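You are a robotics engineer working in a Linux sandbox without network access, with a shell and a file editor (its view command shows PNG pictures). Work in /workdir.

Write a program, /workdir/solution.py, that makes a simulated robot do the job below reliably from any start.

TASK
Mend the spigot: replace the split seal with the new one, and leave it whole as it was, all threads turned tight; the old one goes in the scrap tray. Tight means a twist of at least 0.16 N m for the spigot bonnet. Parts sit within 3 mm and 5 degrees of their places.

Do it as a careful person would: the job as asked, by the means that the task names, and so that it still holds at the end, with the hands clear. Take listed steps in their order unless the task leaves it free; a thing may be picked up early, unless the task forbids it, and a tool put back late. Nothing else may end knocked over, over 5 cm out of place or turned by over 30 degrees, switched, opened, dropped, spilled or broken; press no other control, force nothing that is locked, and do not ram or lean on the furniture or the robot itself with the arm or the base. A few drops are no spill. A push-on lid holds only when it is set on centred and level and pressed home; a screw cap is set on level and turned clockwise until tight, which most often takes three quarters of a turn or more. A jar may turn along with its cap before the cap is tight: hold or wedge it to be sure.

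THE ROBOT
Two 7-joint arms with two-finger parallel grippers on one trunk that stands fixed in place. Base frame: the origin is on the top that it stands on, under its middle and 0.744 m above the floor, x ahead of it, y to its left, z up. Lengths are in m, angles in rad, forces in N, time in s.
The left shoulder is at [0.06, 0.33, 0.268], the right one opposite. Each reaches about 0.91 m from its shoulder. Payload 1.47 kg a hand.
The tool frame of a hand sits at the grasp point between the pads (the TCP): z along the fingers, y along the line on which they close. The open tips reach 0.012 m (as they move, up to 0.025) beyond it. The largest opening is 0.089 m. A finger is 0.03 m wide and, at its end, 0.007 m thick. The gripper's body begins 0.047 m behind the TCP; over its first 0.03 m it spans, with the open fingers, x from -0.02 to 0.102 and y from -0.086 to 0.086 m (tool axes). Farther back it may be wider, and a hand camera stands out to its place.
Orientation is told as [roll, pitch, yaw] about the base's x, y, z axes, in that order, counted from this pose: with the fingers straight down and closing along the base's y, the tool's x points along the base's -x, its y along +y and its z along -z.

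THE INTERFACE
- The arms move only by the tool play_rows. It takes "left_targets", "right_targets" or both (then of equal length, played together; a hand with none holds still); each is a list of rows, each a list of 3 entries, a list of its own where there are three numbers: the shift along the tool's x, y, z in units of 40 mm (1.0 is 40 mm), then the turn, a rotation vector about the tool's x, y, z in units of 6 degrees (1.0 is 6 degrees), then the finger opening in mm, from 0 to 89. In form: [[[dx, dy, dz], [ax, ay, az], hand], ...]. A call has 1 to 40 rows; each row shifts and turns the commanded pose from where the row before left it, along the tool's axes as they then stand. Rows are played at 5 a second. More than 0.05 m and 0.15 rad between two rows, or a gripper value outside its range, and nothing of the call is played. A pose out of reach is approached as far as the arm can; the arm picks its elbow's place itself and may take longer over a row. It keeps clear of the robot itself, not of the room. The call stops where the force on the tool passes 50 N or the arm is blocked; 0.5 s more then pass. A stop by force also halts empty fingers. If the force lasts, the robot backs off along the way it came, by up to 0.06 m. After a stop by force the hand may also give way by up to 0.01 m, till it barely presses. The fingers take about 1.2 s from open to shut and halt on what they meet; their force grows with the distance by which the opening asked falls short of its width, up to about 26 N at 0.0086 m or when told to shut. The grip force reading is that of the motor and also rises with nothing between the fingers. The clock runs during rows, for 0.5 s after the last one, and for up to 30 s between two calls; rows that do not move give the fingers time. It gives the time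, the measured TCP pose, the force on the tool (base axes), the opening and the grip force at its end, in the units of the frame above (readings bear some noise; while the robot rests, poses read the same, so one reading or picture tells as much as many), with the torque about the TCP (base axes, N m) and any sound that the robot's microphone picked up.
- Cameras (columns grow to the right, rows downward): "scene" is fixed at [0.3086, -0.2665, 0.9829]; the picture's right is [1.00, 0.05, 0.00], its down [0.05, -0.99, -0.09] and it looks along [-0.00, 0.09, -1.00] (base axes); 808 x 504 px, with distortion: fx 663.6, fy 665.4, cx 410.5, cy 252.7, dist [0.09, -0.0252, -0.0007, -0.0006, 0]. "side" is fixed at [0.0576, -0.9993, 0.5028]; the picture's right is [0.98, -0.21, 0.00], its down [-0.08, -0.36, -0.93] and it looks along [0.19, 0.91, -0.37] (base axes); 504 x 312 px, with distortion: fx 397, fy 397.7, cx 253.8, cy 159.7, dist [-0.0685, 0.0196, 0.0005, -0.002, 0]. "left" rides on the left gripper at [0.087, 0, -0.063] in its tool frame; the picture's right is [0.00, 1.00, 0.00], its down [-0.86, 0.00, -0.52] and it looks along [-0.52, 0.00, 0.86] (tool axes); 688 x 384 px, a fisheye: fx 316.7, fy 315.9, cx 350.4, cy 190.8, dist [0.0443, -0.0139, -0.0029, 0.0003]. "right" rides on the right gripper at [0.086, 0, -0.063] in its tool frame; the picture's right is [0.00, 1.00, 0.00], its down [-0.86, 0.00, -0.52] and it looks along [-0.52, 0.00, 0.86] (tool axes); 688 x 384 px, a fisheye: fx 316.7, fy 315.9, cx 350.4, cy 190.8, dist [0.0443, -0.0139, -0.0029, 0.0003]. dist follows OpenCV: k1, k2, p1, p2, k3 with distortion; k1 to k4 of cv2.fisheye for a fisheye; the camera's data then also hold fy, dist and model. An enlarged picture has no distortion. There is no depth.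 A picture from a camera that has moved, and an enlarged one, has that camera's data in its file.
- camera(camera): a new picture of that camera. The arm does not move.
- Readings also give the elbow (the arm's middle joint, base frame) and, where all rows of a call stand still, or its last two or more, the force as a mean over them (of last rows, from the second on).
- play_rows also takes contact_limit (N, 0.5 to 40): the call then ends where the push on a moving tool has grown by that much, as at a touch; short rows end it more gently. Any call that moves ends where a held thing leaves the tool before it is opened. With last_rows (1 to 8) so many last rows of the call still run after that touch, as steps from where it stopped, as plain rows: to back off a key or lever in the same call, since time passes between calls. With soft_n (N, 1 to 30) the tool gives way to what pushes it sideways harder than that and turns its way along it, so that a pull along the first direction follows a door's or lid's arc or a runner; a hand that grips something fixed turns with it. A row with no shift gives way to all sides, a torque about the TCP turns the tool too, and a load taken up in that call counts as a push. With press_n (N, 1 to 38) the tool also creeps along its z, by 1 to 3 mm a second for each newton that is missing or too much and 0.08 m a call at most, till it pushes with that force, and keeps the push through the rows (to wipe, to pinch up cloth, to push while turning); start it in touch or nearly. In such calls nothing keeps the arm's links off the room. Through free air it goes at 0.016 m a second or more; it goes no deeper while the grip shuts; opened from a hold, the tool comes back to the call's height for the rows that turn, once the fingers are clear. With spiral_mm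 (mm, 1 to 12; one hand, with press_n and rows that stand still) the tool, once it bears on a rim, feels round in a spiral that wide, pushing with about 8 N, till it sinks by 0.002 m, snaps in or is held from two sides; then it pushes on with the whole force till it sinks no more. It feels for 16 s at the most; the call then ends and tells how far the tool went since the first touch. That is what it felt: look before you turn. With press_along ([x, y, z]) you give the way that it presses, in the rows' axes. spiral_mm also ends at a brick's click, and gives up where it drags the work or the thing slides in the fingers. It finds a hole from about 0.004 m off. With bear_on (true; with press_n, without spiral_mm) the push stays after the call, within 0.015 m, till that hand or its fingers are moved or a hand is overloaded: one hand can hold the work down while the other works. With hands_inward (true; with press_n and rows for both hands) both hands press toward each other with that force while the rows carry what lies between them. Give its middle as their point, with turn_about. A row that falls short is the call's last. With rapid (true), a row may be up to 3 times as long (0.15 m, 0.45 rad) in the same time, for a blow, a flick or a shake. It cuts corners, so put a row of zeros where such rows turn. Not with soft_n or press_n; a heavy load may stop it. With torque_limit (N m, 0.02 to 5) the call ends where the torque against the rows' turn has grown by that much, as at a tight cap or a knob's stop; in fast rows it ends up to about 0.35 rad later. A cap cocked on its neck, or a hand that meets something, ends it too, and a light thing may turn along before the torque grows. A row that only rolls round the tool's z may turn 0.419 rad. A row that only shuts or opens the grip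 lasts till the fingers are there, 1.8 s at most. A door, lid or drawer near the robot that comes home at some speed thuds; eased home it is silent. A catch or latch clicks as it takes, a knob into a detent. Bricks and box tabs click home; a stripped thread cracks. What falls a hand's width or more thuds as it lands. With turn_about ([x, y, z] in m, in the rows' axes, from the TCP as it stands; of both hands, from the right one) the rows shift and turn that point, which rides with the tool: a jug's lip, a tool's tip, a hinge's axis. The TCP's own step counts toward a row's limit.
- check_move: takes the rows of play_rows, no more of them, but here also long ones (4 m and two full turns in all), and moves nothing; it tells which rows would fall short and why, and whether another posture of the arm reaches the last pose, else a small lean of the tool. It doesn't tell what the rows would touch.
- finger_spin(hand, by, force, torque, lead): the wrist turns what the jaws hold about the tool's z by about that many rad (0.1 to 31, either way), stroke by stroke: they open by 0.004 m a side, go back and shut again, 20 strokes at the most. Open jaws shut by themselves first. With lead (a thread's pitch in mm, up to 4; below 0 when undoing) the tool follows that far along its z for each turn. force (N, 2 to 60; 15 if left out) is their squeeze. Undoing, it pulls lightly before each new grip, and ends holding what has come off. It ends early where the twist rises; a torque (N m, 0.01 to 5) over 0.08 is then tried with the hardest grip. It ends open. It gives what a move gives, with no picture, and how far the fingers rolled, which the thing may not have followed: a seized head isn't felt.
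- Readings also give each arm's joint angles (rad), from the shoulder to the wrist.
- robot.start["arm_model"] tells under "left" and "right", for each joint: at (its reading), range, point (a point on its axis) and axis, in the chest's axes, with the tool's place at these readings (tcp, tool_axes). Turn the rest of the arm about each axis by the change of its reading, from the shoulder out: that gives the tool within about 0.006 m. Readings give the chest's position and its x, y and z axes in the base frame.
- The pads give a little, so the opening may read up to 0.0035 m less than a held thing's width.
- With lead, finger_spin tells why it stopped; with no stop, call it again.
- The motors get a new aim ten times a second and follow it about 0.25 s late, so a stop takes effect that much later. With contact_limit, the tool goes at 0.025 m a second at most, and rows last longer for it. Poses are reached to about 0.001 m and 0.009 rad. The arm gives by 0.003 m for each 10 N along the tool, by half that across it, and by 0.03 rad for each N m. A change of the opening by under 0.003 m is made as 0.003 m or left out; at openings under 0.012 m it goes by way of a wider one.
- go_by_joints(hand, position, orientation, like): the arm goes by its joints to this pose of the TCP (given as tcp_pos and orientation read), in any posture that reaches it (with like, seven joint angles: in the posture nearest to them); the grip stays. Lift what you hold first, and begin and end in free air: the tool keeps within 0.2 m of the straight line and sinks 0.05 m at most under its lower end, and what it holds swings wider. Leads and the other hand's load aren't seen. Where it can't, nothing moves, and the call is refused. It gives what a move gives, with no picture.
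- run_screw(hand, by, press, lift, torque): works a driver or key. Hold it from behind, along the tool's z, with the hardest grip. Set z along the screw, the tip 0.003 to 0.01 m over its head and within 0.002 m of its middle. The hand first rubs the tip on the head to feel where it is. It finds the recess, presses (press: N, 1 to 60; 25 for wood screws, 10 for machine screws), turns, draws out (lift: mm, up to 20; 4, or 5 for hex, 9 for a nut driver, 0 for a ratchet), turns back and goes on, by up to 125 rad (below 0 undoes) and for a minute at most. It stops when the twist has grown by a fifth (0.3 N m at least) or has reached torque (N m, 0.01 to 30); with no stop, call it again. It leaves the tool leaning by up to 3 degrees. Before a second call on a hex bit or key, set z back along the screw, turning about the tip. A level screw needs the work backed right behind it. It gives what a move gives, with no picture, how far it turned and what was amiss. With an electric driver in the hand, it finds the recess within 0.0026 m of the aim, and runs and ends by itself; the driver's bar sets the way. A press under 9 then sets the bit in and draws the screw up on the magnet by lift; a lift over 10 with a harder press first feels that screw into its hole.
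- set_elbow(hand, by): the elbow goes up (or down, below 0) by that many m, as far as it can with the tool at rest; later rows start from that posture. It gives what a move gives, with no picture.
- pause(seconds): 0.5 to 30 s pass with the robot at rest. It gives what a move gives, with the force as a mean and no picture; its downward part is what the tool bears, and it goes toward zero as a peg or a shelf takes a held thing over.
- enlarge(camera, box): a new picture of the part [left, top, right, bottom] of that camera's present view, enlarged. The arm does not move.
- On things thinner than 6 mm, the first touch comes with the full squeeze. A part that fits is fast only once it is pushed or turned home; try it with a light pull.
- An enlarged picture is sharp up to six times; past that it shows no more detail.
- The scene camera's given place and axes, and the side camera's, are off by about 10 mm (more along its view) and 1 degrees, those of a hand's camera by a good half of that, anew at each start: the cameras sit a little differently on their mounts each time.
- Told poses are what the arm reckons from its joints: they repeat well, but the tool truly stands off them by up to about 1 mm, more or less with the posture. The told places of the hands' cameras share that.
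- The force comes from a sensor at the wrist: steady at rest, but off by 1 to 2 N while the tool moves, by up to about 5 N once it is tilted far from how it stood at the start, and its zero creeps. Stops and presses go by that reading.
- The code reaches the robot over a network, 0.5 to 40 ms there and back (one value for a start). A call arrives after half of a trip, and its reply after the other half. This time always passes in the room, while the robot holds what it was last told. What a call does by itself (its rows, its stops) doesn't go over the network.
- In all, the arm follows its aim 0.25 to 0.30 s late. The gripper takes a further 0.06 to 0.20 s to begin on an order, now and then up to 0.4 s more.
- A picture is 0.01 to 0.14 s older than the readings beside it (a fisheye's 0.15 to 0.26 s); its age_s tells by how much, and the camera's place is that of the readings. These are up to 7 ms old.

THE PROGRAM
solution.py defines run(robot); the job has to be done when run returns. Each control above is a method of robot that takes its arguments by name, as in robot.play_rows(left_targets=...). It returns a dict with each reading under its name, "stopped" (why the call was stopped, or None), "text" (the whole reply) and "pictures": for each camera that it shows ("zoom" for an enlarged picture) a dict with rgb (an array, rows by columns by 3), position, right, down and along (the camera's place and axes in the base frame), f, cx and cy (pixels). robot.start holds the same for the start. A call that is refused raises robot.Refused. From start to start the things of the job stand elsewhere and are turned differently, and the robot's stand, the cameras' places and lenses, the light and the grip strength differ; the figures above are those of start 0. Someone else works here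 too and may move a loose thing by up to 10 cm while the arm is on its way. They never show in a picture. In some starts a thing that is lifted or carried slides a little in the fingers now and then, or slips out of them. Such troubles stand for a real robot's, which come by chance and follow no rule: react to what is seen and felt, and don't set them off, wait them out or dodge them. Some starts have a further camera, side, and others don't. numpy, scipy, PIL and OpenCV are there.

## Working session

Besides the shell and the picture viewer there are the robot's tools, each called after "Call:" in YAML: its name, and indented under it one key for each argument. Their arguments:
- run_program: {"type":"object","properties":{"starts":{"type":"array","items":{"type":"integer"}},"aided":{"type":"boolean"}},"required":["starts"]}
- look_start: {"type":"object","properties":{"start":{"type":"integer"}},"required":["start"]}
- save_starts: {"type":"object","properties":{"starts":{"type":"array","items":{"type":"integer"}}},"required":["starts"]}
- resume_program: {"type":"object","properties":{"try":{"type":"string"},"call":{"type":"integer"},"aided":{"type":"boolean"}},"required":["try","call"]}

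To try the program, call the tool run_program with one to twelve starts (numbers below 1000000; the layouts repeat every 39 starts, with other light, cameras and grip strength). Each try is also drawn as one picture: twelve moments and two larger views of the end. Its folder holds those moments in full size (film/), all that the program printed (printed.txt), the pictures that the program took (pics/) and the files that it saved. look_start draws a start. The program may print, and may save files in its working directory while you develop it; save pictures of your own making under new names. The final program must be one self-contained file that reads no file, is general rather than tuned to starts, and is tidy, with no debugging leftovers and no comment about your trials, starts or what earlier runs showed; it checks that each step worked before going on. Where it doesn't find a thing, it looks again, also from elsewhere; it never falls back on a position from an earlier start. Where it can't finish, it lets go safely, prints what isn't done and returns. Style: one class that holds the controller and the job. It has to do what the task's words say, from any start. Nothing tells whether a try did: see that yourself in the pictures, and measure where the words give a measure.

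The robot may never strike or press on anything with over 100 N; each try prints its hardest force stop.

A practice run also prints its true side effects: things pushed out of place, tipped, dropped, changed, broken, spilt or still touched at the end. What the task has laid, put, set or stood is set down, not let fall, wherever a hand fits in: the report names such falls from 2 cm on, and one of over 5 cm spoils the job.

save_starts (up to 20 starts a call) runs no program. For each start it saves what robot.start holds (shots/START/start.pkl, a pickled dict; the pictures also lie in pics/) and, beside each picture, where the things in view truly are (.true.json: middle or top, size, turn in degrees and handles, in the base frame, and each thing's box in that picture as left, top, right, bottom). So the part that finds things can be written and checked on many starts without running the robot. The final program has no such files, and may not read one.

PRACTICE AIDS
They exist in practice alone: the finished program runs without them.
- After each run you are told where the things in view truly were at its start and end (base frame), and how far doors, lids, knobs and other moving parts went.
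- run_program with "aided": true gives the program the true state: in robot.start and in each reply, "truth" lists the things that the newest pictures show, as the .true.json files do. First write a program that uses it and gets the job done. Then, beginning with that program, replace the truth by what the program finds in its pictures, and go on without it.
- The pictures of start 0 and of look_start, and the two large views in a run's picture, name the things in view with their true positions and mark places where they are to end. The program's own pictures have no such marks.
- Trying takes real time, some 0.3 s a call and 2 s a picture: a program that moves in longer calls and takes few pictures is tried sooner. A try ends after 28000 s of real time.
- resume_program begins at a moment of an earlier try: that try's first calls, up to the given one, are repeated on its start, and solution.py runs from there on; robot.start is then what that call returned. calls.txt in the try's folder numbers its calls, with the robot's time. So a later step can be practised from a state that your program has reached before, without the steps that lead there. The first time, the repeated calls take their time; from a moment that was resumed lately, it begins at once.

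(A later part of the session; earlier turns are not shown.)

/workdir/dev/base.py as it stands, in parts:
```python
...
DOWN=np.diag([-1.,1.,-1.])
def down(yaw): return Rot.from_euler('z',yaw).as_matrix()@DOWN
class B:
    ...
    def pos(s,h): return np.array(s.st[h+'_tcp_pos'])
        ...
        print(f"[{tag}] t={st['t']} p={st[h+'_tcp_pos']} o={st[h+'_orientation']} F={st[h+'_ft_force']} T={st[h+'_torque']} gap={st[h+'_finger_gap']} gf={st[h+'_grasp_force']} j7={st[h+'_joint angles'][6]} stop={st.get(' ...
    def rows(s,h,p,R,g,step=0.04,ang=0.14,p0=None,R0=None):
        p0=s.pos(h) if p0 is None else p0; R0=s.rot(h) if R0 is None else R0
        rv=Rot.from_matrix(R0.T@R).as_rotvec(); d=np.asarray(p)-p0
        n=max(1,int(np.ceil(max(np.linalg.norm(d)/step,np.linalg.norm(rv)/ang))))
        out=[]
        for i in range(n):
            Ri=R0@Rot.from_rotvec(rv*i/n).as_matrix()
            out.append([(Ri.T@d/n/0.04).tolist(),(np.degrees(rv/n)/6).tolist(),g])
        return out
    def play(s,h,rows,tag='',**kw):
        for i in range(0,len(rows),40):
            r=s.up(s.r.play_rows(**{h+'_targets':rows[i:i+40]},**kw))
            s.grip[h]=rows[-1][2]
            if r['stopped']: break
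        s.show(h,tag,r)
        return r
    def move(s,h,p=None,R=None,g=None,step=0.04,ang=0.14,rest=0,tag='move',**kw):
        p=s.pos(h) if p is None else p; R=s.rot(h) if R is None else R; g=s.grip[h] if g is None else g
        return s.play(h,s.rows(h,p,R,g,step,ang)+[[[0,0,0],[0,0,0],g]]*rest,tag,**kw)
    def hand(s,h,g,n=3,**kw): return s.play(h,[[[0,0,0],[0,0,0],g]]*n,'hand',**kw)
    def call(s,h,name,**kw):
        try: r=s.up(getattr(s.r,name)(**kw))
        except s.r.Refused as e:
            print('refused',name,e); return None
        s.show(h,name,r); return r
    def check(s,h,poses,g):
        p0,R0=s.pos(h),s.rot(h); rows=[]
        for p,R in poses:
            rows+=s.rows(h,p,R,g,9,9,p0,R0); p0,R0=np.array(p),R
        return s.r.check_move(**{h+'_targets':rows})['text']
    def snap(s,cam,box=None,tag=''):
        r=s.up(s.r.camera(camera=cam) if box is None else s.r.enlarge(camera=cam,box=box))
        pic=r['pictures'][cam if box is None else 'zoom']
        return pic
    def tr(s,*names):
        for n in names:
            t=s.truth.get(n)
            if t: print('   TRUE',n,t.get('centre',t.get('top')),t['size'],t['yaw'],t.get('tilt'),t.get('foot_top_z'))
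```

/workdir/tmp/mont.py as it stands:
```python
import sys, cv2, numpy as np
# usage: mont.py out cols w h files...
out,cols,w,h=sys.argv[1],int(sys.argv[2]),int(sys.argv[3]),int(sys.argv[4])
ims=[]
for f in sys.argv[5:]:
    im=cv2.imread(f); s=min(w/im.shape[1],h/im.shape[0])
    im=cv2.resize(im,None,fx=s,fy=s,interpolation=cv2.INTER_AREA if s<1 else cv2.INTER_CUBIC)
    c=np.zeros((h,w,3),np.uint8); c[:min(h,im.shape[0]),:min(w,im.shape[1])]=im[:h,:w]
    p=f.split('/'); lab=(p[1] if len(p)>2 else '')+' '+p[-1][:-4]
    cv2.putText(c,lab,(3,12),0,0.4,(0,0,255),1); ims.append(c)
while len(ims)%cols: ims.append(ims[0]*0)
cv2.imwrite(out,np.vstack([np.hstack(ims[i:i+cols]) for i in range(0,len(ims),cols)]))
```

```bash
cd /workdir; sed -E 's/ o=\[[^]]*\]//; s/stop=None//; s/\[0.04, 0.04, 0.062\]//' runs/006_start33/printed.txt | cut -c1-260
```

```text
[finger_spin] t=24.9 p=[0.4821, -0.434, 0.0889] F=[0.3, 0.3, 0.1] T=[-0.05, 0.04, 0.0] gap=0.058 gf=0.1 j7=0.609  fingers rolled: -2.496 | strokes: 2
[hand] t=26.4 p=[0.4821, -0.434, 0.0889] F=[0.2, 0.2, 0.2] T=[-0.01, 0.04, 0.01] gap=0.0388 gf=28.2 j7=0.609  
   TRUE spigot bonnet [0.482, -0.434, 0.098]  95.0 0 [0.067, 0.129]
[pull] t=28.2 p=[0.4821, -0.434, 0.0889] F=[4.8, -1.5, -8.8] T=[-0.02, 0.01, 0.04] gap=0.0388 gf=28.3 j7=0.609  
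   TRUE spigot bonnet [0.482, -0.434, 0.098]  95.0 0 [0.067, 0.129]
[back] t=29.9 p=[0.4821, -0.4339, 0.0889] F=[0.7, 0.1, -0.1] T=[0.02, 0.09, 0.0] gap=0.0388 gf=27.3 j7=0.609  
[finger_spin] t=39.8 p=[0.4819, -0.4336, 0.0897] F=[0.1, 0.0, 0.0] T=[-0.01, 0.0, 0.0] gap=0.058 gf=0.0 j7=-1.674  fingers rolled: -2.496 | strokes: 2
[hand] t=41.1 p=[0.4819, -0.4336, 0.0897] F=[0.1, 0.1, 0.1] T=[-0.03, 0.01, 0.01] gap=0.0384 gf=27.8 j7=-1.674  
   TRUE spigot bonnet [0.482, -0.434, 0.098]  -123.0 0 [0.067, 0.129]
[pull] t=42.9 p=[0.4819, -0.4336, 0.0897] F=[4.7, -1.0, -8.4] T=[-0.02, -0.02, 0.02] gap=0.0384 gf=27.9 j7=-1.674  
   TRUE spigot bonnet [0.482, -0.434, 0.098]  -123.0 0 [0.067, 0.129]
[back] t=44.6 p=[0.4819, -0.4336, 0.0897] F=[0.4, 0.0, 0.0] T=[-0.02, 0.05, 0.02] gap=0.0384 gf=28.0 j7=-1.676  
[finger_spin] t=62.9 p=[0.4819, -0.4337, 0.0902] F=[0.3, 0.2, 0.0] T=[-0.04, 0.05, -0.01] gap=0.058 gf=0.0 j7=-2.112  fingers rolled: -2.496 | strokes: 2
[hand] t=64.4 p=[0.4819, -0.4339, 0.0905] F=[0.2, 0.2, 0.4] T=[-0.03, 0.03, 0.01] gap=0.0388 gf=28.0 j7=-2.112  
   TRUE spigot bonnet [0.482, -0.434, 0.099]  20.0 0 [0.068, 0.13]
[pull] t=66.2 p=[0.4818, -0.4339, 0.0905] F=[4.9, -1.6, -9.0] T=[0.01, -0.03, 0.03] gap=0.0388 gf=27.8 j7=-2.112  
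   TRUE spigot bonnet [0.482, -0.434, 0.099]  20.0 0 [0.068, 0.13]
[back] t=67.9 p=[0.4819, -0.4339, 0.0905] F=[0.6, 0.2, 0.0] T=[0.02, 0.05, -0.01] gap=0.0388 gf=27.8 j7=-2.114  
[finger_spin] t=85.7 p=[0.4818, -0.4336, 0.0914] F=[0.2, 0.2, 0.1] T=[-0.03, 0.04, -0.01] gap=0.058 gf=0.0 j7=-2.506  fingers rolled: -2.496 | strokes: 2
[hand] t=87.5 p=[0.4818, -0.4336, 0.0914] F=[0.1, 0.2, 0.4] T=[-0.02, 0.04, 0.0] gap=0.0388 gf=27.6 j7=-2.508  
   TRUE spigot bonnet [0.482, -0.434, 0.1]  163.0 0 [0.069, 0.131]
[pull] t=89.3 p=[0.4818, -0.4336, 0.0914] F=[5.2, -1.3, -9.0] T=[-0.01, 0.0, 0.02] gap=0.0388 gf=26.7 j7=-2.506  
   TRUE spigot bonnet [0.482, -0.434, 0.1]  163.0 0 [0.069, 0.131]
[back] t=91.0 p=[0.4818, -0.4336, 0.0914] F=[0.5, 0.2, 0.0] T=[-0.02, 0.07, 0.03] gap=0.0388 gf=27.3 j7=-2.51  
[finger_spin] t=119.5 p=[0.4822, -0.4338, 0.0926] F=[0.2, 0.3, -0.1] T=[-0.05, 0.03, -0.01] gap=0.058 gf=0.0 j7=-1.986  fingers rolled: -2.496 | strokes: 3
[hand] t=120.8 p=[0.4822, -0.4338, 0.0926] F=[0.0, 0.2, 0.1] T=[-0.01, 0.02, 0.0] gap=0.0384 gf=27.6 j7=-1.986  
   TRUE spigot bonnet [0.482, -0.434, 0.101]  -56.0 0 [0.07, 0.132]
[pull] t=122.6 p=[0.4821, -0.4338, 0.0927] F=[4.4, -1.4, -9.0] T=[-0.03, -0.06, 0.04] gap=0.0384 gf=27.5 j7=-1.986  
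   TRUE spigot bonnet [0.482, -0.434, 0.101]  -56.0 0 [0.07, 0.132]
[back] t=124.3 p=[0.4821, -0.4338, 0.0927] F=[-0.3, 0.3, -0.1] T=[-0.04, -0.02, 0.02] gap=0.0384 gf=27.9 j7=-1.988  
[finger_spin] t=142.4 p=[0.4823, -0.4343, 0.0938] F=[-0.1, 0.1, 0.0] T=[-0.02, -0.01, -0.01] gap=0.058 gf=0.0 j7=-2.309  fingers rolled: -2.496 | strokes: 2
[hand] t=143.9 p=[0.4823, -0.4343, 0.0938] F=[-0.1, 0.2, 0.3] T=[-0.03, 0.02, -0.01] gap=0.0388 gf=27.5 j7=-2.309  
   TRUE spigot bonnet [0.482, -0.434, 0.101]  87.0 0 [0.07, 0.132]
[pull] t=145.7 p=[0.4822, -0.4342, 0.0938] F=[4.7, -1.5, -9.0] T=[-0.01, -0.04, 0.03] gap=0.0388 gf=27.8 j7=-2.309  
   TRUE spigot bonnet [0.482, -0.434, 0.101]  87.0 0 [0.07, 0.133]
[back] t=147.4 p=[0.4823, -0.4342, 0.0938] F=[0.4, 0.1, 0.1] T=[0.0, 0.03, 0.03] gap=0.0388 gf=28.1 j7=-2.311  
[finger_spin] t=165.3 p=[0.4822, -0.4339, 0.0942] F=[0.2, 0.3, 0.0] T=[-0.05, 0.03, 0.0] gap=0.058 gf=0.0 j7=-2.639  fingers rolled: -2.496 | strokes: 2
[hand] t=167.1 p=[0.4822, -0.4339, 0.0942] F=[0.1, 0.3, 0.1] T=[-0.03, 0.02, -0.01] gap=0.0388 gf=27.3 j7=-2.639  
   TRUE spigot bonnet [0.482, -0.434, 0.102]  -131.0 0 [0.071, 0.133]
[pull] t=168.9 p=[0.4822, -0.4339, 0.0943] F=[4.8, -1.2, -8.8] T=[-0.05, -0.02, -0.01] gap=0.0388 gf=27.3 j7=-2.637  
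   TRUE spigot bonnet [0.482, -0.434, 0.102]  -131.0 0 [0.071, 0.133]
[back] t=170.6 p=[0.4822, -0.4339, 0.0943] F=[0.2, 0.4, 0.0] T=[-0.04, 0.04, 0.01] gap=0.0388 gf=27.2 j7=-2.639  
[finger_spin] t=186.6 p=[0.482, -0.4333, 0.1004] F=[0.0, 0.2, -0.3] T=[-0.04, 0.0, -0.01] gap=0.0388 gf=26.9 j7=-2.775 stop=it has come off its thread and is still held fingers rolled: -2.286 | strokes: 2 | stopped: it has come off its thread and is still held
HOLDING
[hand] t=187.3 p=[0.482, -0.4333, 0.1003] F=[0.2, 0.2, -0.3] T=[-0.04, 0.04, -0.01] gap=0.0388 gf=27.2 j7=-2.775  
   TRUE spigot bonnet [0.482, -0.434, 0.108]  0.0 1 [0.077, 0.14]
[pull] t=189.1 p=[0.4817, -0.4338, 0.1035] F=[0.2, 0.2, -0.4] T=[-0.04, 0.03, -0.01] gap=0.0388 gf=26.0 j7=-2.765  
   TRUE spigot bonnet [0.482, -0.434, 0.111]  0.0 1 [0.08, 0.143]
[back] t=190.8 p=[0.4817, -0.4339, 0.1004] F=[0.2, 0.1, 0.0] T=[-0.03, 0.04, 0.0] gap=0.0388 gf=27.1 j7=-2.775  
[finger_spin] t=213.3 p=[0.4833, -0.4324, 0.1006] F=[0.0, 0.0, 0.2] T=[-0.02, 0.0, 0.0] gap=0.0584 gf=0.1 j7=-1.482 stop=the twist at the wrist rose to the torque asked for fingers rolled: -0.506 | strokes: 2 | stopped: the twist at the wrist rose to the torqu
[hand] t=215.2 p=[0.4833, -0.4324, 0.1007] F=[-0.1, 0.2, 0.6] T=[-0.01, 0.0, -0.04] gap=0.0392 gf=27.4 j7=-1.48  
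   TRUE spigot bonnet [0.482, -0.434, 0.103]  -3.0 0 [0.072, 0.134]
[pull] t=216.9 p=[0.4835, -0.4326, 0.1037] F=[-0.1, 0.1, -0.2] T=[-0.02, -0.01, -0.01] gap=0.0392 gf=27.5 j7=-1.477  
   TRUE spigot bonnet [0.482, -0.434, 0.106]  -3.0 0 [0.075, 0.137]
[back] t=218.7 p=[0.4832, -0.4328, 0.1008] F=[0.2, 0.4, 0.4] T=[-0.03, 0.0, 0.0] gap=0.0392 gf=27.2 j7=-1.482  
```

```bash
cd /workdir; grep 186.6 runs/006_start33/calls.txt; cat > dev/e1.py <<'E'
def run(robot):
    b=B(robot); h='right'
    Z=-0.007
    c=np.array([0.482,-0.434,0]); R=down(0)
    b.move(h,b.pos(h)+[0,0,0.03],step=0.01)
    for y in (-2,3,1.5,0.0): b.move(h,R=down(y),ang=0.4 if y!=-2 else 0.14)
    q=np.array([0.40,-0.52,0])
    b.move(h,q+[0,0,0.13],step=0.02)
    b.move(h,q+[0,0,Z+0.03],step=0.02)
    b.move(h,q+[0,0,Z+0.015],step=0.002,contact_limit=4)
    b.hand(h,55,1); b.move(h,q+[0,0,0.13]); b.tr('spigot bonnet')
    b.move(h,c+[0,0,0.13],g=30)
    b.snap(h,[280,160,420,300])
    b.move(h,c+[0,0,0.10],g=30,step=0.005,rest=3)
    b.snap(h,[260,200,440,380])
    b.hand(h,0,1)
    b.snap(h,[260,200,440,380])
    for k in range(6):
        b.play(h,[[[0,0,-0.025],[0,0,0],0]]*3+[[[0,0,0],[0,0,0],0]]*3,'pull'); b.tr('split seal')
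    b.move(h,c+[0,0,0.145],step=0.01)
    b.snap(h,[260,160,440,340])
    q=np.array(b.truth['scrap tray']['centre'])*[1,1,0]
    b.move(h,q+[0,0,0.145],step=0.02)
    b.move(h,q+[0,0,Z+0.065],step=0.02)
    b.move(h,q+[0,0,Z+0.04],step=0.002,contact_limit=4)
    b.hand(h,30,1); b.move(h,q+[0,0,0.145]); b.tr('split seal')
    q=np.array(b.truth['new seal']['centre'])*[1,1,0]
    b.move(h,q+[0,0,0.145]); b.move(h,q+[0,0,Z+0.043+0.006],step=0.01,rest=3)
    b.snap(h,[260,160,440,340])
    b.hand(h,0,1); b.move(h,q+[0,0,0.145],step=0.02); b.move(h,c+[0,0,0.145],step=0.02,rest=3); b.tr('new seal')
    b.move(h,c+[0,0,0.132],step=0.004,rest=3); b.tr('new seal')
    b.snap(h,[260,160,440,340])
    for k in range(13):
        b.play(h,[[[0,0,0.025],[0,0,0],0]]*3+[[[0,0,0],[0,0,0],0]]*3,'push'); b.tr('new seal')
    b.hand(h,30,1); b.move(h,c+[0,0,0.13],step=0.01); b.tr('new seal')
    b.snap(h,[280,160,420,300])
E
sed -i 's/def rows(s,h,p,R,g,step=0.04,ang=0.14,p0=None,R0=None):/def rows(s,h,p,R,g,step=0.04,ang=0.14,p0=None,R0=None):\n        ang=ang if ang>1 else min(ang,0.14)/' dev/base.py
cat dev/base.py dev/e1.py > solution.py
```

```text
39 186.6 s finger_spin
```

Call:
resume_program:
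  try: "006_start33"
  call: 39
  aided: true

```text
start 33: the program ran to its end; ended at 270 s after 53 calls; force stops 0; side effects: none; picture: runs/007_start33/film.png
truly, at the start (base frame, m): new seal middle [0.545, -0.573, 0.015], turned 87.0 degrees; spigot bonnet middle [0.482, -0.434, 0.097], turned -48.0 degrees; scrap tray top [0.376, -0.281, -0.003], turned 104.0 degrees; pump plunger middle [0.41, 0.006, 0.045], turned -48.0 degrees; collar nut middle [0.339, -0.065, 0.005], turned -48.0 degrees; syrup server middle [0.26, 0.038, 0.043], turned -48.0 degrees; portion ring middle [0.415, -0.104, 0.0], turned -48.0 degrees; pump head middle [0.278, -0.146, 0.008], turned 42.0 degrees; leaflet middle [0.475, 0.231, 0.126], turned -48.0 degrees; valve ball middle [0.18, -0.06, 0.006], turned -48.0 degrees; valve ball middle [0.153, -0.03, 0.006], turned -48.0 degrees; ball rest middle [0.167, -0.045, -0.003], turned -48.0 degrees; pump cylinder middle [0.232, 0.189, 0.044], turned -48.0 degrees; scrap tray middle [0.376, -0.281, 0.004], turned -76.0 degrees; leaflet middle [0.704, -0.231, 0.126], turned -49.0 degrees
truly, at the end (base frame, m): new seal middle [0.623, -0.558, 0.015], turned 96.0 degrees; spigot bonnet middle [0.401, -0.52, 0.024], turned 46.0 degrees; split seal middle [0.377, -0.281, 0.019], turned -49.0 degrees; scrap tray top [0.376, -0.281, -0.003], turned 104.0 degrees; scrap tray middle [0.376, -0.281, 0.004], turned -76.0 degrees; pump plunger middle [0.41, 0.006, 0.045], turned -48.0 degrees; leaflet middle [0.704, -0.231, 0.126], turned -49.0 degrees; collar nut middle [0.339, -0.065, 0.005], turned -48.0 degrees; syrup server middle [0.26, 0.038, 0.043], turned -48.0 degrees; portion ring middle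 [0.415, -0.104, 0.0], turned -48.0 degrees; pump head middle [0.278, -0.146, 0.008], turned 42.0 degrees; leaflet middle [0.475, 0.231, 0.126], turned -48.0 degrees; valve ball middle [0.18, -0.06, 0.006], turned -48.0 degrees; valve ball middle [0.153, -0.03, 0.006], turned -48.0 degrees; ball rest middle [0.167, -0.045, -0.003], turned -48.0 degrees; pump cylinder middle [0.232, 0.189, 0.044], turned -48.0 degrees
None 
   TRUE new seal [0.623, -0.558, 0.015] [0.022, 0.022, 0.043] 96.0 0 [-0.007, 0.036]
[push] t=252.8 p=[0.4825, -0.4344, 0.1175] o=[0.002, 0.002, 0.001] F=[0.0, 0.3, 0.3] T=[-0.06, 0.01, 0.0] gap=0.0 gf=21.7 j7=2.122 stop=None 
   TRUE new seal [0.623, -0.558, 0.015] [0.022, 0.022, 0.043] 96.0 0 [-0.007, 0.036]
[push] t=254.6 p=[0.4828, -0.4343, 0.114] o=[0.002, 0.002, 0.001] F=[-0.1, 0.1, 0.2] T=[-0.03, -0.02, 0.0] gap=0.0 gf=21.9 j7=2.121 stop=None 
   TRUE new seal [0.623, -0.558, 0.015] [0.022, 0.022, 0.043] 96.0 0 [-0.007, 0.036]
[push] t=256.3 p=[0.4826, -0.4344, 0.1112] o=[0.002, 0.002, 0.001] F=[0.1, 0.2, 0.3] T=[-0.05, 0.02, 0.0] gap=0.0 gf=20.8 j7=2.119 stop=None 
   TRUE new seal [0.623, -0.558, 0.015] [0.022, 0.022, 0.043] 96.0 0 [-0.007, 0.036]
[push] t=258.1 p=[0.4824, -0.4347, 0.1083] o=[0.002, 0.002, 0.001] F=[0.0, 0.2, 0.3] T=[-0.05, 0.01, 0.0] gap=0.0 gf=21.0 j7=2.117 stop=None 
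   TRUE new seal [0.623, -0.558, 0.015] [0.022, 0.022, 0.043] 96.0 0 [-0.007, 0.036]
[push] t=259.8 p=[0.4827, -0.4341, 0.1054] o=[0.002, 0.002, 0.001] F=[0.2, 0.2, 0.4] T=[-0.05, 0.04, 0.0] gap=0.0 gf=21.0 j7=2.115 stop=None 
   TRUE new seal [0.623, -0.558, 0.015] [0.022, 0.022, 0.043] 96.0 0 [-0.007, 0.036]
[push] t=261.6 p=[0.4828, -0.4339, 0.1018] o=[0.002, 0.002, 0.001] F=[0.1, 0.4, 0.6] T=[-0.06, 0.0, 0.0] gap=0.0 gf=20.9 j7=2.114 stop=None 
   TRUE new seal [0.623, -0.558, 0.015] [0.022, 0.022, 0.043] 96.0 0 [-0.007, 0.036]
[push] t=263.3 p=[0.4829, -0.434, 0.1018] o=[0.002, 0.0, 0.001] F=[-2.5, 2.2, 7.2] T=[-0.04, 0.03, 0.01] gap=0.0 gf=20.7 j7=2.112 stop=None 
   TRUE new seal [0.623, -0.558, 0.015] [0.022, 0.022, 0.043] 96.0 0 [-0.007, 0.036]
[push] t=265.1 p=[0.4829, -0.434, 0.1018] o=[0.002, 0.0, 0.001] F=[-5.1, 4.0, 13.6] T=[0.0, 0.11, 0.01] gap=0.0 gf=21.7 j7=2.112 stop=None 
   TRUE new seal [0.623, -0.558, 0.015] [0.022, 0.022, 0.043] 96.0 0 [-0.007, 0.036]
[push] t=266.8 p=[0.4829, -0.434, 0.1018] o=[0.004, 0.0, 0.001] F=[-7.7, 5.7, 20.3] T=[0.03, 0.15, 0.03] gap=0.0 gf=21.6 j7=2.112 stop=None 
   TRUE new seal [0.623, -0.558, 0.015] [0.022, 0.022, 0.043] 96.0 0 [-0.007, 0.036]
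[hand] t=268.6 p=[0.4829, -0.4341, 0.1017] o=[0.002, 0.002, 0.001] F=[0.1, 0.2, 0.1] T=[-0.05, 0.02, 0.0] gap=0.03 gf=0.1 j7=2.114 stop=None 
[move] t=269.8 p=[0.4817, -0.4338, 0.121] o=[0.002, 0.002, 0.001] F=[0.2, 0.2, 0.2] T=[-0.04, 0.03, -0.01] gap=0.03 gf=0.1 j7=2.126 stop=None 
   TRUE new seal [0.623, -0.558, 0.015] [0.022, 0.022, 0.043] 96.0 0 [-0.007, 0.036]
```

```bash
cd /workdir; sed -E 's/ o=\[[^]]*\]//; s/stop=None//; s/\[0.022, 0.022, 0.043\]//; s/ T=\[[^]]*\]//; s/ j7=[^ ]*//' runs/007_start33/printed.txt | cut -c1-110 | sed -n '7,56p'; python3 tmp/mont.py tmp/a.png 4 400 400 $(ls runs/007_start33/pics/*zoom.png | tail -7)
```

```text
[move] t=201.9 p=[0.4005, -0.5205, 0.0231] F=[-0.2, 0.0, -0.3] gap=0.0388 gf=26.8  
[move] t=203.3 p=[0.4007, -0.521, 0.0198] F=[0.0, 0.1, 0.2] gap=0.0388 gf=26.9 stop=stopped in row 4 (right ha
[hand] t=204.4 p=[0.4003, -0.5203, 0.0198] F=[-0.1, 0.1, 0.1] gap=0.0548 gf=0.0  
[move] t=205.6 p=[0.4001, -0.5199, 0.1297] F=[0.0, 0.1, -0.1] gap=0.0552 gf=0.1  
   TRUE spigot bonnet [0.401, -0.52, 0.024] [0.04, 0.04, 0.062] 46.0 0 [-0.007, 0.055]
[move] t=206.7 p=[0.4825, -0.4339, 0.1304] F=[-0.1, 0.2, 0.0] gap=0.03 gf=0.1  
[move] t=209.3 p=[0.4813, -0.434, 0.1002] F=[-0.1, 0.2, 0.2] gap=0.03 gf=0.0  
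[hand] t=210.6 p=[0.4813, -0.4337, 0.1003] F=[0.0, 1.5, 0.4] gap=0.0291 gf=28.3  
[pull] t=212.4 p=[0.4813, -0.4337, 0.1003] F=[2.5, -0.9, -7.0] gap=0.0291 gf=28.5  
   TRUE split seal [0.482, -0.434, 0.073]  -48.0 0 [0.051, 0.094]
[pull] t=214.1 p=[0.4813, -0.4337, 0.1003] F=[4.8, -2.2, -13.4] gap=0.0291 gf=27.5  
   TRUE split seal [0.482, -0.434, 0.073]  -48.0 0 [0.051, 0.094]
[pull] t=215.9 p=[0.4816, -0.4338, 0.1077] F=[1.8, -1.0, -5.0] gap=0.0116 gf=27.5  
   TRUE split seal [0.482, -0.434, 0.074]  -48.0 0 [0.052, 0.095]
[pull] t=217.6 p=[0.4813, -0.4336, 0.1082] F=[2.2, -1.3, -9.3] gap=0.0116 gf=28.1  
   TRUE split seal [0.482, -0.434, 0.074]  -48.0 0 [0.053, 0.096]
[pull] t=219.4 p=[0.4811, -0.434, 0.1118] F=[-1.9, 1.2, -9.6] gap=0.0116 gf=28.0  
   TRUE split seal [0.482, -0.434, 0.078]  -48.0 0 [0.056, 0.099]
[pull] t=221.1 p=[0.4811, -0.4341, 0.115] F=[-0.1, -0.5, -9.4] gap=0.0116 gf=27.5  
   TRUE split seal [0.482, -0.434, 0.081]  -48.0 0 [0.059, 0.103]
[move] t=222.5 p=[0.4822, -0.4339, 0.149] F=[-0.2, 0.0, 0.0] gap=0.0116 gf=28.0  
[move] t=225.1 p=[0.3763, -0.2811, 0.1453] F=[0.1, 0.3, 0.0] gap=0.0116 gf=27.4  
[move] t=226.7 p=[0.3748, -0.2811, 0.0567] F=[0.0, 0.3, 0.3] gap=0.0116 gf=28.3  
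[move] t=228.2 p=[0.3764, -0.2812, 0.0527] F=[-0.1, 0.0, 0.6] gap=0.0116 gf=28.2 stop=stopped in row 5 (right 
[hand] t=229.3 p=[0.3761, -0.2809, 0.0526] F=[-0.2, 0.2, 0.5] gap=0.03 gf=0.2  
[move] t=230.4 p=[0.3755, -0.2812, 0.1462] F=[0.1, 0.1, -0.3] gap=0.03 gf=0.0  
   TRUE split seal [0.377, -0.281, 0.019]  -49.0 0 [-0.003, 0.04]
[move] t=232.8 p=[0.5455, -0.5741, 0.1429] F=[-0.1, 0.1, 0.0] gap=0.03 gf=0.0  
[move] t=236.2 p=[0.5448, -0.5723, 0.0424] F=[0.1, 0.2, 0.1] gap=0.03 gf=0.0  
[hand] t=237.6 p=[0.5449, -0.5723, 0.0425] F=[0.1, 0.3, 0.1] gap=0.0 gf=21.3  
[move] t=239.3 p=[0.5451, -0.5725, 0.145] F=[0.1, 0.2, -0.1] gap=0.0 gf=21.2  
[move] t=242.1 p=[0.4813, -0.4346, 0.1453] F=[0.1, -0.1, 0.1] gap=0.0 gf=21.3  
   TRUE new seal [0.623, -0.558, 0.015]  96.0 0 [-0.007, 0.036]
[move] t=244.0 p=[0.4827, -0.4342, 0.1321] F=[0.1, 0.3, 0.3] gap=0.0 gf=21.2  
   TRUE new seal [0.623, -0.558, 0.015]  96.0 0 [-0.007, 0.036]
[push] t=245.8 p=[0.4827, -0.4344, 0.1287] F=[0.2, 0.2, 0.2] gap=0.0 gf=21.3  
   TRUE new seal [0.623, -0.558, 0.015]  96.0 0 [-0.007, 0.036]
[push] t=247.6 p=[0.4826, -0.4341, 0.126] F=[-0.1, 0.2, 0.3] gap=0.0 gf=21.3  
   TRUE new seal [0.623, -0.558, 0.015]  96.0 0 [-0.007, 0.036]
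[push] t=249.3 p=[0.4826, -0.4345, 0.1233] F=[0.2, 0.2, 0.1] gap=0.0 gf=21.1  
   TRUE new seal [0.623, -0.558, 0.015]  96.0 0 [-0.007, 0.036]
[push] t=251.1 p=[0.4827, -0.4344, 0.12] F=[0.1, 0.2, 0.2] gap=0.0 gf=21.7  
   TRUE new seal [0.623, -0.558, 0.015]  96.0 0 [-0.007, 0.036]
[push] t=252.8 p=[0.4825, -0.4344, 0.1175] F=[0.0, 0.3, 0.3] gap=0.0 gf=21.7  
   TRUE new seal [0.623, -0.558, 0.015]  96.0 0 [-0.007, 0.036]
[push] t=254.6 p=[0.4828, -0.4343, 0.114] F=[-0.1, 0.1, 0.2] gap=0.0 gf=21.9  
   TRUE new seal [0.623, -0.558, 0.015]  96.0 0 [-0.007, 0.036]
[push] t=256.3 p=[0.4826, -0.4344, 0.1112] F=[0.1, 0.2, 0.3] gap=0.0 gf=20.8  
   TRUE new seal [0.623, -0.558, 0.015]  96.0 0 [-0.007, 0.036]
[push] t=258.1 p=[0.4824, -0.4347, 0.1083] F=[0.0, 0.2, 0.3] gap=0.0 gf=21.0  
```

View /workdir/tmp/a.png

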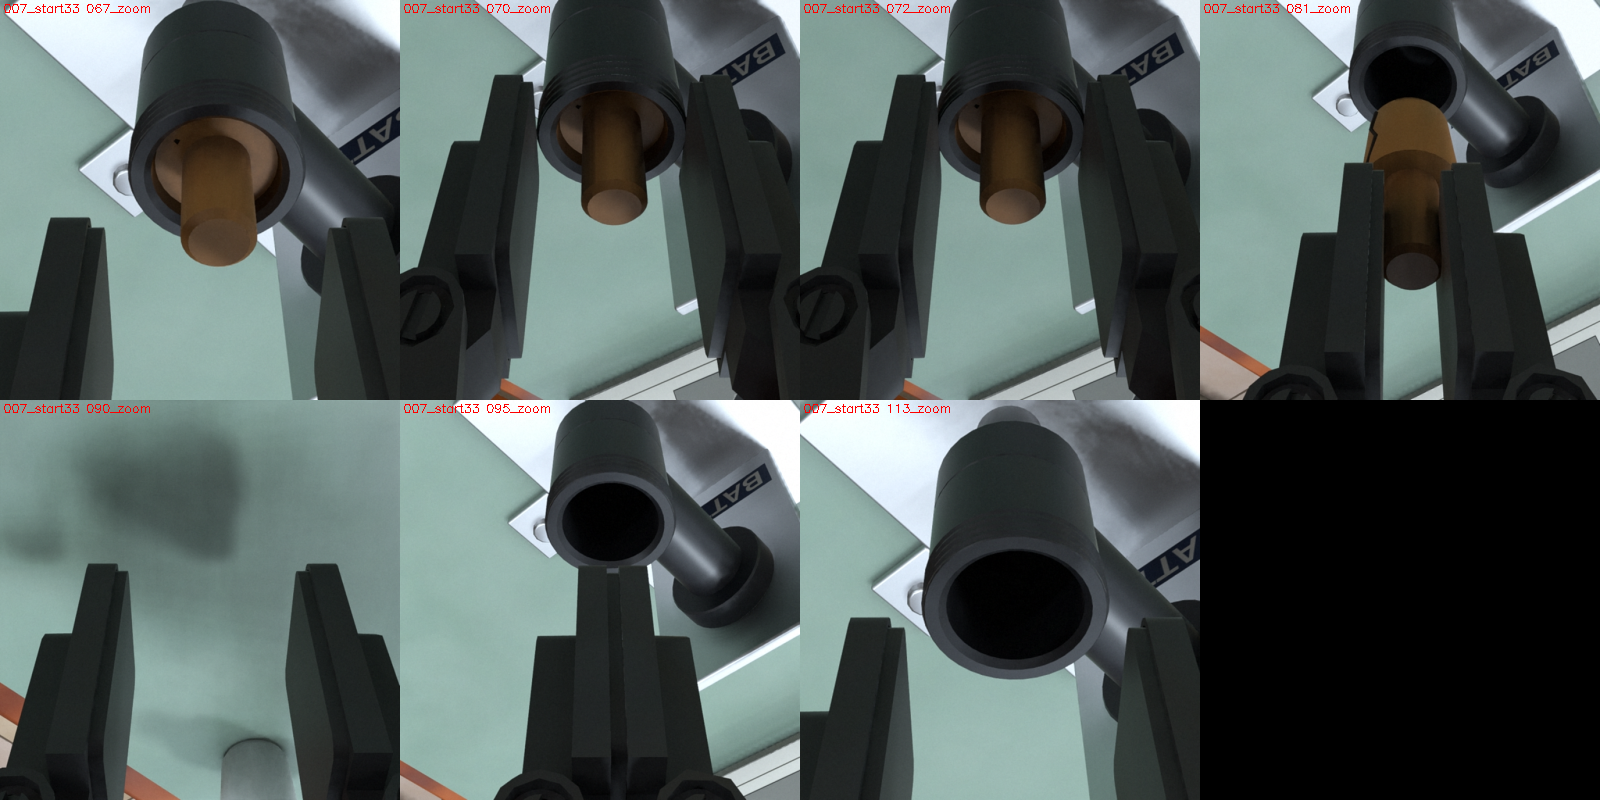

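```bash
cd /workdir; cat > dev/layouts.py <<'E'
import json,glob,pickle
L={}
for s in range(39):
    th={}
    for f in glob.glob(f'/workdir/shots/{s}/pics/*.true.json'):
        for t in json.load(open(f))['things']:
            n=t['name']
            if n=='leaflet': th.setdefault('leaflets',{})[tuple(t['centre'])]=t
            else: th[n]=t
    L[s]=th
if __name__=='__main__':
    print('LAY=',{s:[t['spigot bonnet']['centre'][:2],t['new seal']['centre'][:2],t['scrap tray'].get('centre',t['scrap tray'].get('top'))[:2]] for s,t in L.items()})
E
cat >> dev/base.py <<'E'
def fk(m,q):
    R=np.eye(3); t=np.zeros(3)
    for a,p,q0,qi in zip(m['axis'],m['point'],m['at'],q):
        Ri=Rot.from_rotvec(np.array(a)*(qi-q0)).as_matrix(); p=np.array(p)
        t=t+R@(p-Ri@p); R=R@Ri
    return R@np.array(m['tcp'])+t+[0,0,0.268], R@np.array(m['tool_axes']).T
def rpy(R): return Rot.from_matrix(R@DOWN).as_euler('xyz').tolist()
E
cat > dev/e1.py <<'E'
import re
def run(robot):
    b=B(robot); M=robot.start['arm_model']
    q=[-2.8,0.0,0.9,1.5,0,1.64,1.3]
    p,R=fk(M['right'],q); print(p,rpy(R))
    b.call('right','go_by_joints',hand='right',position=p.tolist(),orientation=rpy(R),like=q)
    print(b.st['right_joint angles'])
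    b.snap('scene'); b.snap('side')
    h='left'
    b.move(h,[0.3,-0.1,0.33],down(-1.2))
    print(b.st['left_joint angles'])
    yaws=np.radians(np.arange(-240,91,15))
    print('yaws',np.degrees(yaws))
    for s in (3,4,5,6,8,10,15,16,18,21,25,28,29,30,37,0,26):
      for i,(z,g) in enumerate([(0.098,58),(0.052,40),(0.056,30)]):
        xy=LAY[s][i]
        poses=[([0.3,-0.1,0.33],down(-2.6)),([0.3,-0.1,0.33],down(yaws[0])),([xy[0],xy[1],0.2],down(yaws[0]))]+[([xy[0],xy[1],z],down(y)) for y in yaws]
        t=b.check(h,poses,g)
        m=re.search(r'row ([0-9, ]+)',t)
        bad=[int(x) for x in m.group(1).replace(',',' ').split()] if m else []
        print(s,i,xy,''.join('x' if k in bad else '.' for k in range(1,len(poses)+1)), t[t.find('('):][:150] if m else '')
    print(t)
E
(cat dev/base.py; python3 dev/layouts.py; cat dev/e1.py) > solution.py
```

```text
(no output)
```

Call:
run_program:
  starts: [8]

```text
start 8: the program ran to its end; ended at 7 s after 55 calls; force stops 0; side effects: none; picture: runs/008_start8/film.png
truly, at the start (base frame, m): new seal middle [0.085, -0.216, 0.019], turned 42.0 degrees; spigot bonnet middle [0.162, -0.242, 0.101], turned -99.0 degrees; scrap tray top [0.117, -0.069, 0.002], turned 64.0 degrees; leaflet middle [0.416, -0.266, 0.13], turned -94.0 degrees; portion ring middle [0.374, 0.018, 0.005], turned -99.0 degrees; pump plunger middle [0.457, 0.091, 0.05], turned -99.0 degrees; collar nut middle [0.357, 0.102, 0.009], turned -99.0 degrees; pump head middle [0.255, 0.098, 0.013], turned -9.0 degrees
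truly, at the end (base frame, m): new seal middle [0.085, -0.216, 0.019], turned 42.0 degrees; spigot bonnet middle [0.162, -0.242, 0.101], turned -99.0 degrees; scrap tray top [0.117, -0.069, 0.002], turned 64.0 degrees; leaflet middle [0.416, -0.266, 0.13], turned -94.0 degrees; portion ring middle [0.374, 0.018, 0.005], turned -99.0 degrees; scrap tray middle [0.117, -0.069, 0.009], turned -116.0 degrees; collar nut middle [0.357, 0.102, 0.009], turned -99.0 degrees; pump plunger middle [0.457, 0.091, 0.05], turned -99.0 degrees; pump head middle [0.255, 0.098, 0.013], turned -9.0 degrees; syrup server middle [0.387, 0.229, 0.048], turned -99.0 degrees
 is at the shoulder); short by 0.0 m and 0.768 rad; another posture of the arm reaches the last pose)
30 0 [0.29, -0.38] xxxxxxxxxxxxxxxxxxxxxxxxxx (row 1: joint 7 at its end (1 is at the shoulder); short by 0.0 m and 0.768 rad; no clear posture reaches the last pose from here; it does with the to
30 1 [0.197, -0.461] xxxxxxxxxxxxxxxxxxxxxxxxxx (row 1: joint 7 at its end (1 is at the shoulder); short by 0.0 m and 0.768 rad; no clear posture reaches the last pose from here)
30 2 [0.337, -0.219] xxxxxxxxxxxxxx............ (row 1: joint 7 at its end (1 is at the shoulder); short by 0.0 m and 0.768 rad; another posture of the arm reaches the last pose)
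37 0 [0.174, -0.231] xxxxxxxxxxxx....xxxxxxxxxx (row 1: joint 7 at its end (1 is at the shoulder); short by 0.0 m and 0.768 rad; another posture of the arm reaches the last pose)
37 1 [0.28, -0.309] xxxxxxxxxxxxxx............ (row 1: joint 7 at its end (1 is at the shoulder); short by 0.0 m and 0.768 rad; another posture of the arm reaches the last pose)
37 2 [0.053, -0.186] xxxxxxxxxxx.......xxxxxxxx (row 1: joint 7 at its end (1 is at the shoulder); short by 0.0 m and 0.768 rad; no clear posture reaches the last pose from here; it does with the to
0 0 [0.26, -0.196] xxxxxxxxxxxxx............. (row 1: joint 7 at its end (1 is at the shoulder); short by 0.0 m and 0.768 rad; another posture of the arm reaches the last pose)
0 1 [0.325, -0.323] xxxxxxxxxxxxxx............ (row 1: joint 7 at its end (1 is at the shoulder); short by 0.0 m and 0.768 rad; another posture of the arm reaches the last pose)
0 2 [0.201, -0.321] xxxxxxxxxxxxxxxxxxxxxxxxxx (row 1: joint 7 at its end (1 is at the shoulder); short by 0.0 m and 0.768 rad; no clear posture reaches the last pose from here; it does with the to
26 0 [0.237, -0.173] xxxxxxxxxxxxx............. (row 1: joint 7 at its end (1 is at the shoulder); short by 0.0 m and 0.768 rad; another posture of the arm reaches the last pose)
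26 1 [0.292, -0.325] xxxxxxxxxxxxxx............ (row 1: joint 7 at its end (1 is at the shoulder); short by 0.0 m and 0.768 rad; another posture of the arm reaches the last pose)
26 2 [0.112, -0.106] xxxxxxxxxxx............... (row 1: joint 7 at its end (1 is at the shoulder); short by 0.0 m and 0.768 rad; another posture of the arm reaches the last pose)
left hand would fall short: row 1, 2, 3, 4, 5, 6, 7, 8, 9, 10, 11 (row 1: joint 7 at its end (1 is at the shoulder); short by 0.0 m and 0.768 rad; another posture of the arm reaches the last pose)
```

```bash
cd /workdir; cut -c1-190 runs/008_start8/printed.txt | head -42;  python3 tmp/mont.py tmp/a.png 2 700 440 $(ls runs/008_start8/pics/*.png | tail -2)
```

```text
[-0.09042408 -0.77004243  0.41591731] [-0.001432256916991257, 0.0004905579617784372, -0.05839893795534461]
[go_by_joints] t=2.6 p=[-0.0909, -0.7696, 0.4156] o=[-0.003, 0.002, -0.057] F=[0.2, -0.1, 0.0] T=[0.02, 0.03, 0.0] gap=0.0887 gf=0.1 j7=1.295 stop=None 
[-2.642, -0.005, 0.738, 1.506, 0.003, 1.635, 1.295]
[move] t=5.9 p=[0.2996, -0.0998, 0.3309] o=[0.0, -0.002, -1.201] F=[0.2, -0.3, 0.0] T=[0.04, 0.03, 0.0] gap=0.0887 gf=0.2 j7=-3.06 stop=None 
[-0.26, 0.29, 1.506, 1.686, -0.291, 1.442, -3.06]
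yaws [-240. -225. -210. -195. -180. -165. -150. -135. -120. -105.  -90.  -75.
  -60.  -45.  -30.  -15.    0.   15.   30.   45.   60.   75.   90.]
3 0 [0.216, -0.295] xxxxxxxxxxxxx......xxxxxxx (row 1: joint 7 at its end (1 is at the shoulder); short by 0.0 m and 0.768 rad; another posture of the arm reaches the last pose)
3 1 [0.18, -0.458] xxxxxxxxxxxxxxxxxxxxxxxxxx (row 1: joint 7 at its end (1 is at the shoulder); short by 0.0 m and 0.768 rad; no clear posture reaches the last pose from here)
3 2 [0.181, -0.127] xxxxxxxxxxxx.............. (row 1: joint 7 at its end (1 is at the shoulder); short by 0.0 m and 0.768 rad; another posture of the arm reaches the last pose)
4 0 [0.222, -0.247] xxxxxxxxxxxxx............. (row 1: joint 7 at its end (1 is at the shoulder); short by 0.0 m and 0.768 rad; another posture of the arm reaches the last pose)
4 1 [0.27, -0.339] xxxxxxxxxxxxxx............ (row 1: joint 7 at its end (1 is at the shoulder); short by 0.0 m and 0.768 rad; another posture of the arm reaches the last pose)
4 2 [0.16, -0.128] xxxxxxxxxxxx.............. (row 1: joint 7 at its end (1 is at the shoulder); short by 0.0 m and 0.768 rad; another posture of the arm reaches the last pose)
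5 0 [0.206, -0.263] xxxxxxxxxxxxx.......xxxxxx (row 1: joint 7 at its end (1 is at the shoulder); short by 0.0 m and 0.768 rad; another posture of the arm reaches the last pose)
5 1 [0.177, -0.435] xxxxxxxxxxxxxxxxxxxxxxxxxx (row 1: joint 7 at its end (1 is at the shoulder); short by 0.0 m and 0.768 rad; no clear posture reaches the last pose from here)
5 2 [0.304, -0.104] xxxxxxxxxxxxx............. (row 1: joint 7 at its end (1 is at the shoulder); short by 0.0 m and 0.768 rad; another posture of the arm reaches the last pose)
6 0 [0.201, -0.242] xxxxxxxxxxxxx.......xxxxxx (row 1: joint 7 at its end (1 is at the shoulder); short by 0.0 m and 0.768 rad; another posture of the arm reaches the last pose)
6 1 [0.333, -0.341] xxxxxxxxxxxxxxx........... (row 1: joint 7 at its end (1 is at the shoulder); short by 0.0 m and 0.768 rad; another posture of the arm reaches the last pose)
6 2 [0.129, -0.114] xxxxxxxxxxxx.............. (row 1: joint 7 at its end (1 is at the shoulder); short by 0.0 m and 0.768 rad; another posture of the arm reaches the last pose)
8 0 [0.162, -0.242] xxxxxxxxxxxx...xxxxxxxxxxx (row 1: joint 7 at its end (1 is at the shoulder); short by 0.0 m and 0.768 rad; another posture of the arm reaches the last pose)
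8 1 [0.085, -0.216] xxxxxxxxxxxxxxxxxxxxxxxxxx (row 1: joint 7 at its end (1 is at the shoulder); short by 0.0 m and 0.768 rad; no clear posture reaches the last pose from here; it does with
8 2 [0.117, -0.069] xxxxxxxxxxx............... (row 1: joint 7 at its end (1 is at the shoulder); short by 0.0 m and 0.768 rad; another posture of the arm reaches the last pose)
10 0 [0.198, -0.212] xxxxxxxxxxxx.............. (row 1: joint 7 at its end (1 is at the shoulder); short by 0.0 m and 0.768 rad; another posture of the arm reaches the last pose)
10 1 [0.233, -0.119] xxxxxxxxxxxx.............. (row 1: joint 7 at its end (1 is at the shoulder); short by 0.0 m and 0.768 rad; another posture of the arm reaches the last pose)
10 2 [0.07, -0.124] xxxxxxxxxxx............... (row 1: joint 7 at its end (1 is at the shoulder); short by 0.0 m and 0.768 rad; another posture of the arm reaches the last pose)
15 0 [0.18, -0.177] xxxxxxxxxxxx.............. (row 1: joint 7 at its end (1 is at the shoulder); short by 0.0 m and 0.768 rad; another posture of the arm reaches the last pose)
15 1 [0.195, -0.352] xxxxxxxxxxxxxxxxxxxxxxxxxx (row 1: joint 7 at its end (1 is at the shoulder); short by 0.0 m and 0.768 rad; no clear posture reaches the last pose from here)
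15 2 [0.127, -0.004] xxxxxxxxxxx............... (row 1: joint 7 at its end (1 is at the shoulder); short by 0.0 m and 0.768 rad; another posture of the arm reaches the last pose)
16 0 [0.169, -0.242] xxxxxxxxxxxx...xxxxxxxxxxx (row 1: joint 7 at its end (1 is at the shoulder); short by 0.0 m and 0.768 rad; another posture of the arm reaches the last pose)
16 1 [0.098, -0.217] xxxxxxxxxxxx....xxxxxxxxxx (row 1: joint 7 at its end (1 is at the shoulder); short by 0.0 m and 0.768 rad; no clear posture reaches the last pose from here; it does wit
16 2 [0.243, -0.088] xxxxxxxxxxxxx............. (row 1: joint 7 at its end (1 is at the shoulder); short by 0.0 m and 0.768 rad; another posture of the arm reaches the last pose)
18 0 [0.191, -0.166] xxxxxxxxxxxx.............. (row 1: joint 7 at its end (1 is at the shoulder); short by 0.0 m and 0.768 rad; another posture of the arm reaches the last pose)
18 1 [0.171, -0.269] xxxxxxxxxxxxxxxxxxxxxxxxxx (row 1: joint 7 at its end (1 is at the shoulder); short by 0.0 m and 0.768 rad; no clear posture reaches the last pose from here)
18 2 [0.23, 0.02] xxxxxxxxxxxxx............. (row 1: joint 7 at its end (1 is at the shoulder); short by 0.0 m and 0.768 rad; another posture of the arm reaches the last pose)
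21 0 [0.18, -0.14] xxxxxxxxxxxx.............. (row 1: joint 7 at its end (1 is at the shoulder); short by 0.0 m and 0.768 rad; another posture of the arm reaches the last pose)
21 1 [0.089, -0.121] xxxxxxxxxxx............... (row 1: joint 7 at its end (1 is at the shoulder); short by 0.0 m and 0.768 rad; another posture of the arm reaches the last pose)
21 2 [0.214, 0.03] xxxxxxxxxxxx.............. (row 1: joint 7 at its end (1 is at the shoulder); short by 0.0 m and 0.768 rad; another posture of the arm reaches the last pose)
25 0 [0.208, -0.178] xxxxxxxxxxxx.............. (row 1: joint 7 at its end (1 is at the shoulder); short by 0.0 m and 0.768 rad; another posture of the arm reaches the last pose)
25 1 [0.173, -0.278] xxxxxxxxxxxxxxxxxxxxxxxxxx (row 1: joint 7 at its end (1 is at the shoulder); short by 0.0 m and 0.768 rad; no clear posture reaches the last pose from here)
25 2 [0.133, -0.052] xxxxxxxxxxx............... (row 1: joint 7 at its end (1 is at the shoulder); short by 0.0 m and 0.768 rad; another posture of the arm reaches the last pose)
28 0 [0.206, -0.243] xxxxxxxxxxxxx........xxxxx (row 1: joint 7 at its end (1 is at the shoulder); short by 0.0 m and 0.768 rad; another posture of the arm reaches the last pose)
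28 1 [0.124, -0.19] xxxxxxxxxxxx..........xxxx (row 1: joint 7 at its end (1 is at the shoulder); short by 0.0 m and 0.768 rad; no clear posture reaches the last pose from here; it does with
```

View /workdir/tmp/a.png

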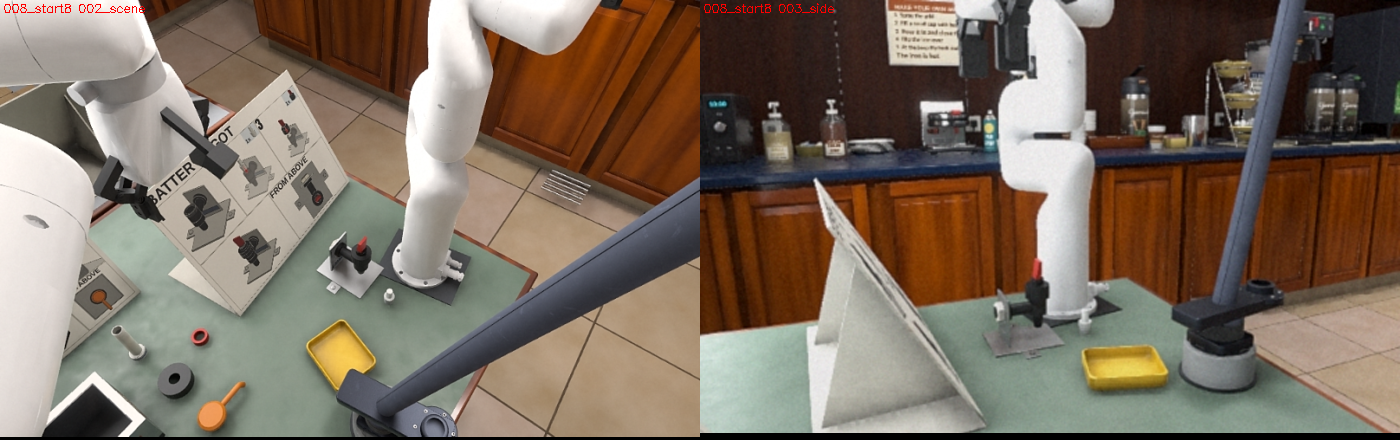

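```bash
cd /workdir; cat > dev/e1.py <<'E'
import re,time
def bad(t):
    m=re.search(r'row ([0-9, ]+)',t)
    return [int(x) for x in m.group(1).replace(',',' ').split()] if m else []
def run(robot):
    b=B(robot); M=robot.start['arm_model']
    h='left'
    b.move(h,[0.3,-0.05,0.36],down(1.5)); b.move(h,[0.27,-0.1,0.36],down(3.14))
    print(b.st['left_joint angles'])
    for q in ([-3.0,0.0,1.1,1.5,0,1.64,1.3],[1.5,-0.2,-3.0,1.3,0,1.64,1.3]):
      p,R=fk(M['right'],q)
      b.call('right','go_by_joints',hand='right',position=p.tolist(),orientation=rpy(R),like=q)
      print(b.st['right_joint angles'])
      b.snap('side')
      for th in (-10,15,40,60,80):
       out=[]
       for z,g,dy,lean in [(0.052,30,0,0),(0.052,30,-45,0),(0.052,30,0,10),(0.052,30,0,20),(0.098,50,0,0),(0.098,50,-30,0),(0.098,50,-60,0),(0.098,50,-90,0),(0.098,50,-120,0),(0.098,50,-180,0),(0.16,40,0,0)]:
        u=np.array([np.cos(np.radians(th)),np.sin(np.radians(th)),0])
        R=down(np.radians(min(th,60)+180+dy))@Rot.from_euler('y',-lean,degrees=True).as_matrix()
        rs=np.arange(0.21,0.085,-0.004)
        t=b.check(h,[(np.array([0.06,-0.33,z])+r*u,R) for r in rs],g)
        k=bad(t)
        out.append('%.3f%s'%(rs[k[0]-1], 'a' if 'other arm' in t else '?'+t[t.find('('):][:50]) if k else 'ok')
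       print(th,out)
E
(cat dev/base.py; cat dev/e1.py) > solution.py
```

```text
(no output)
```

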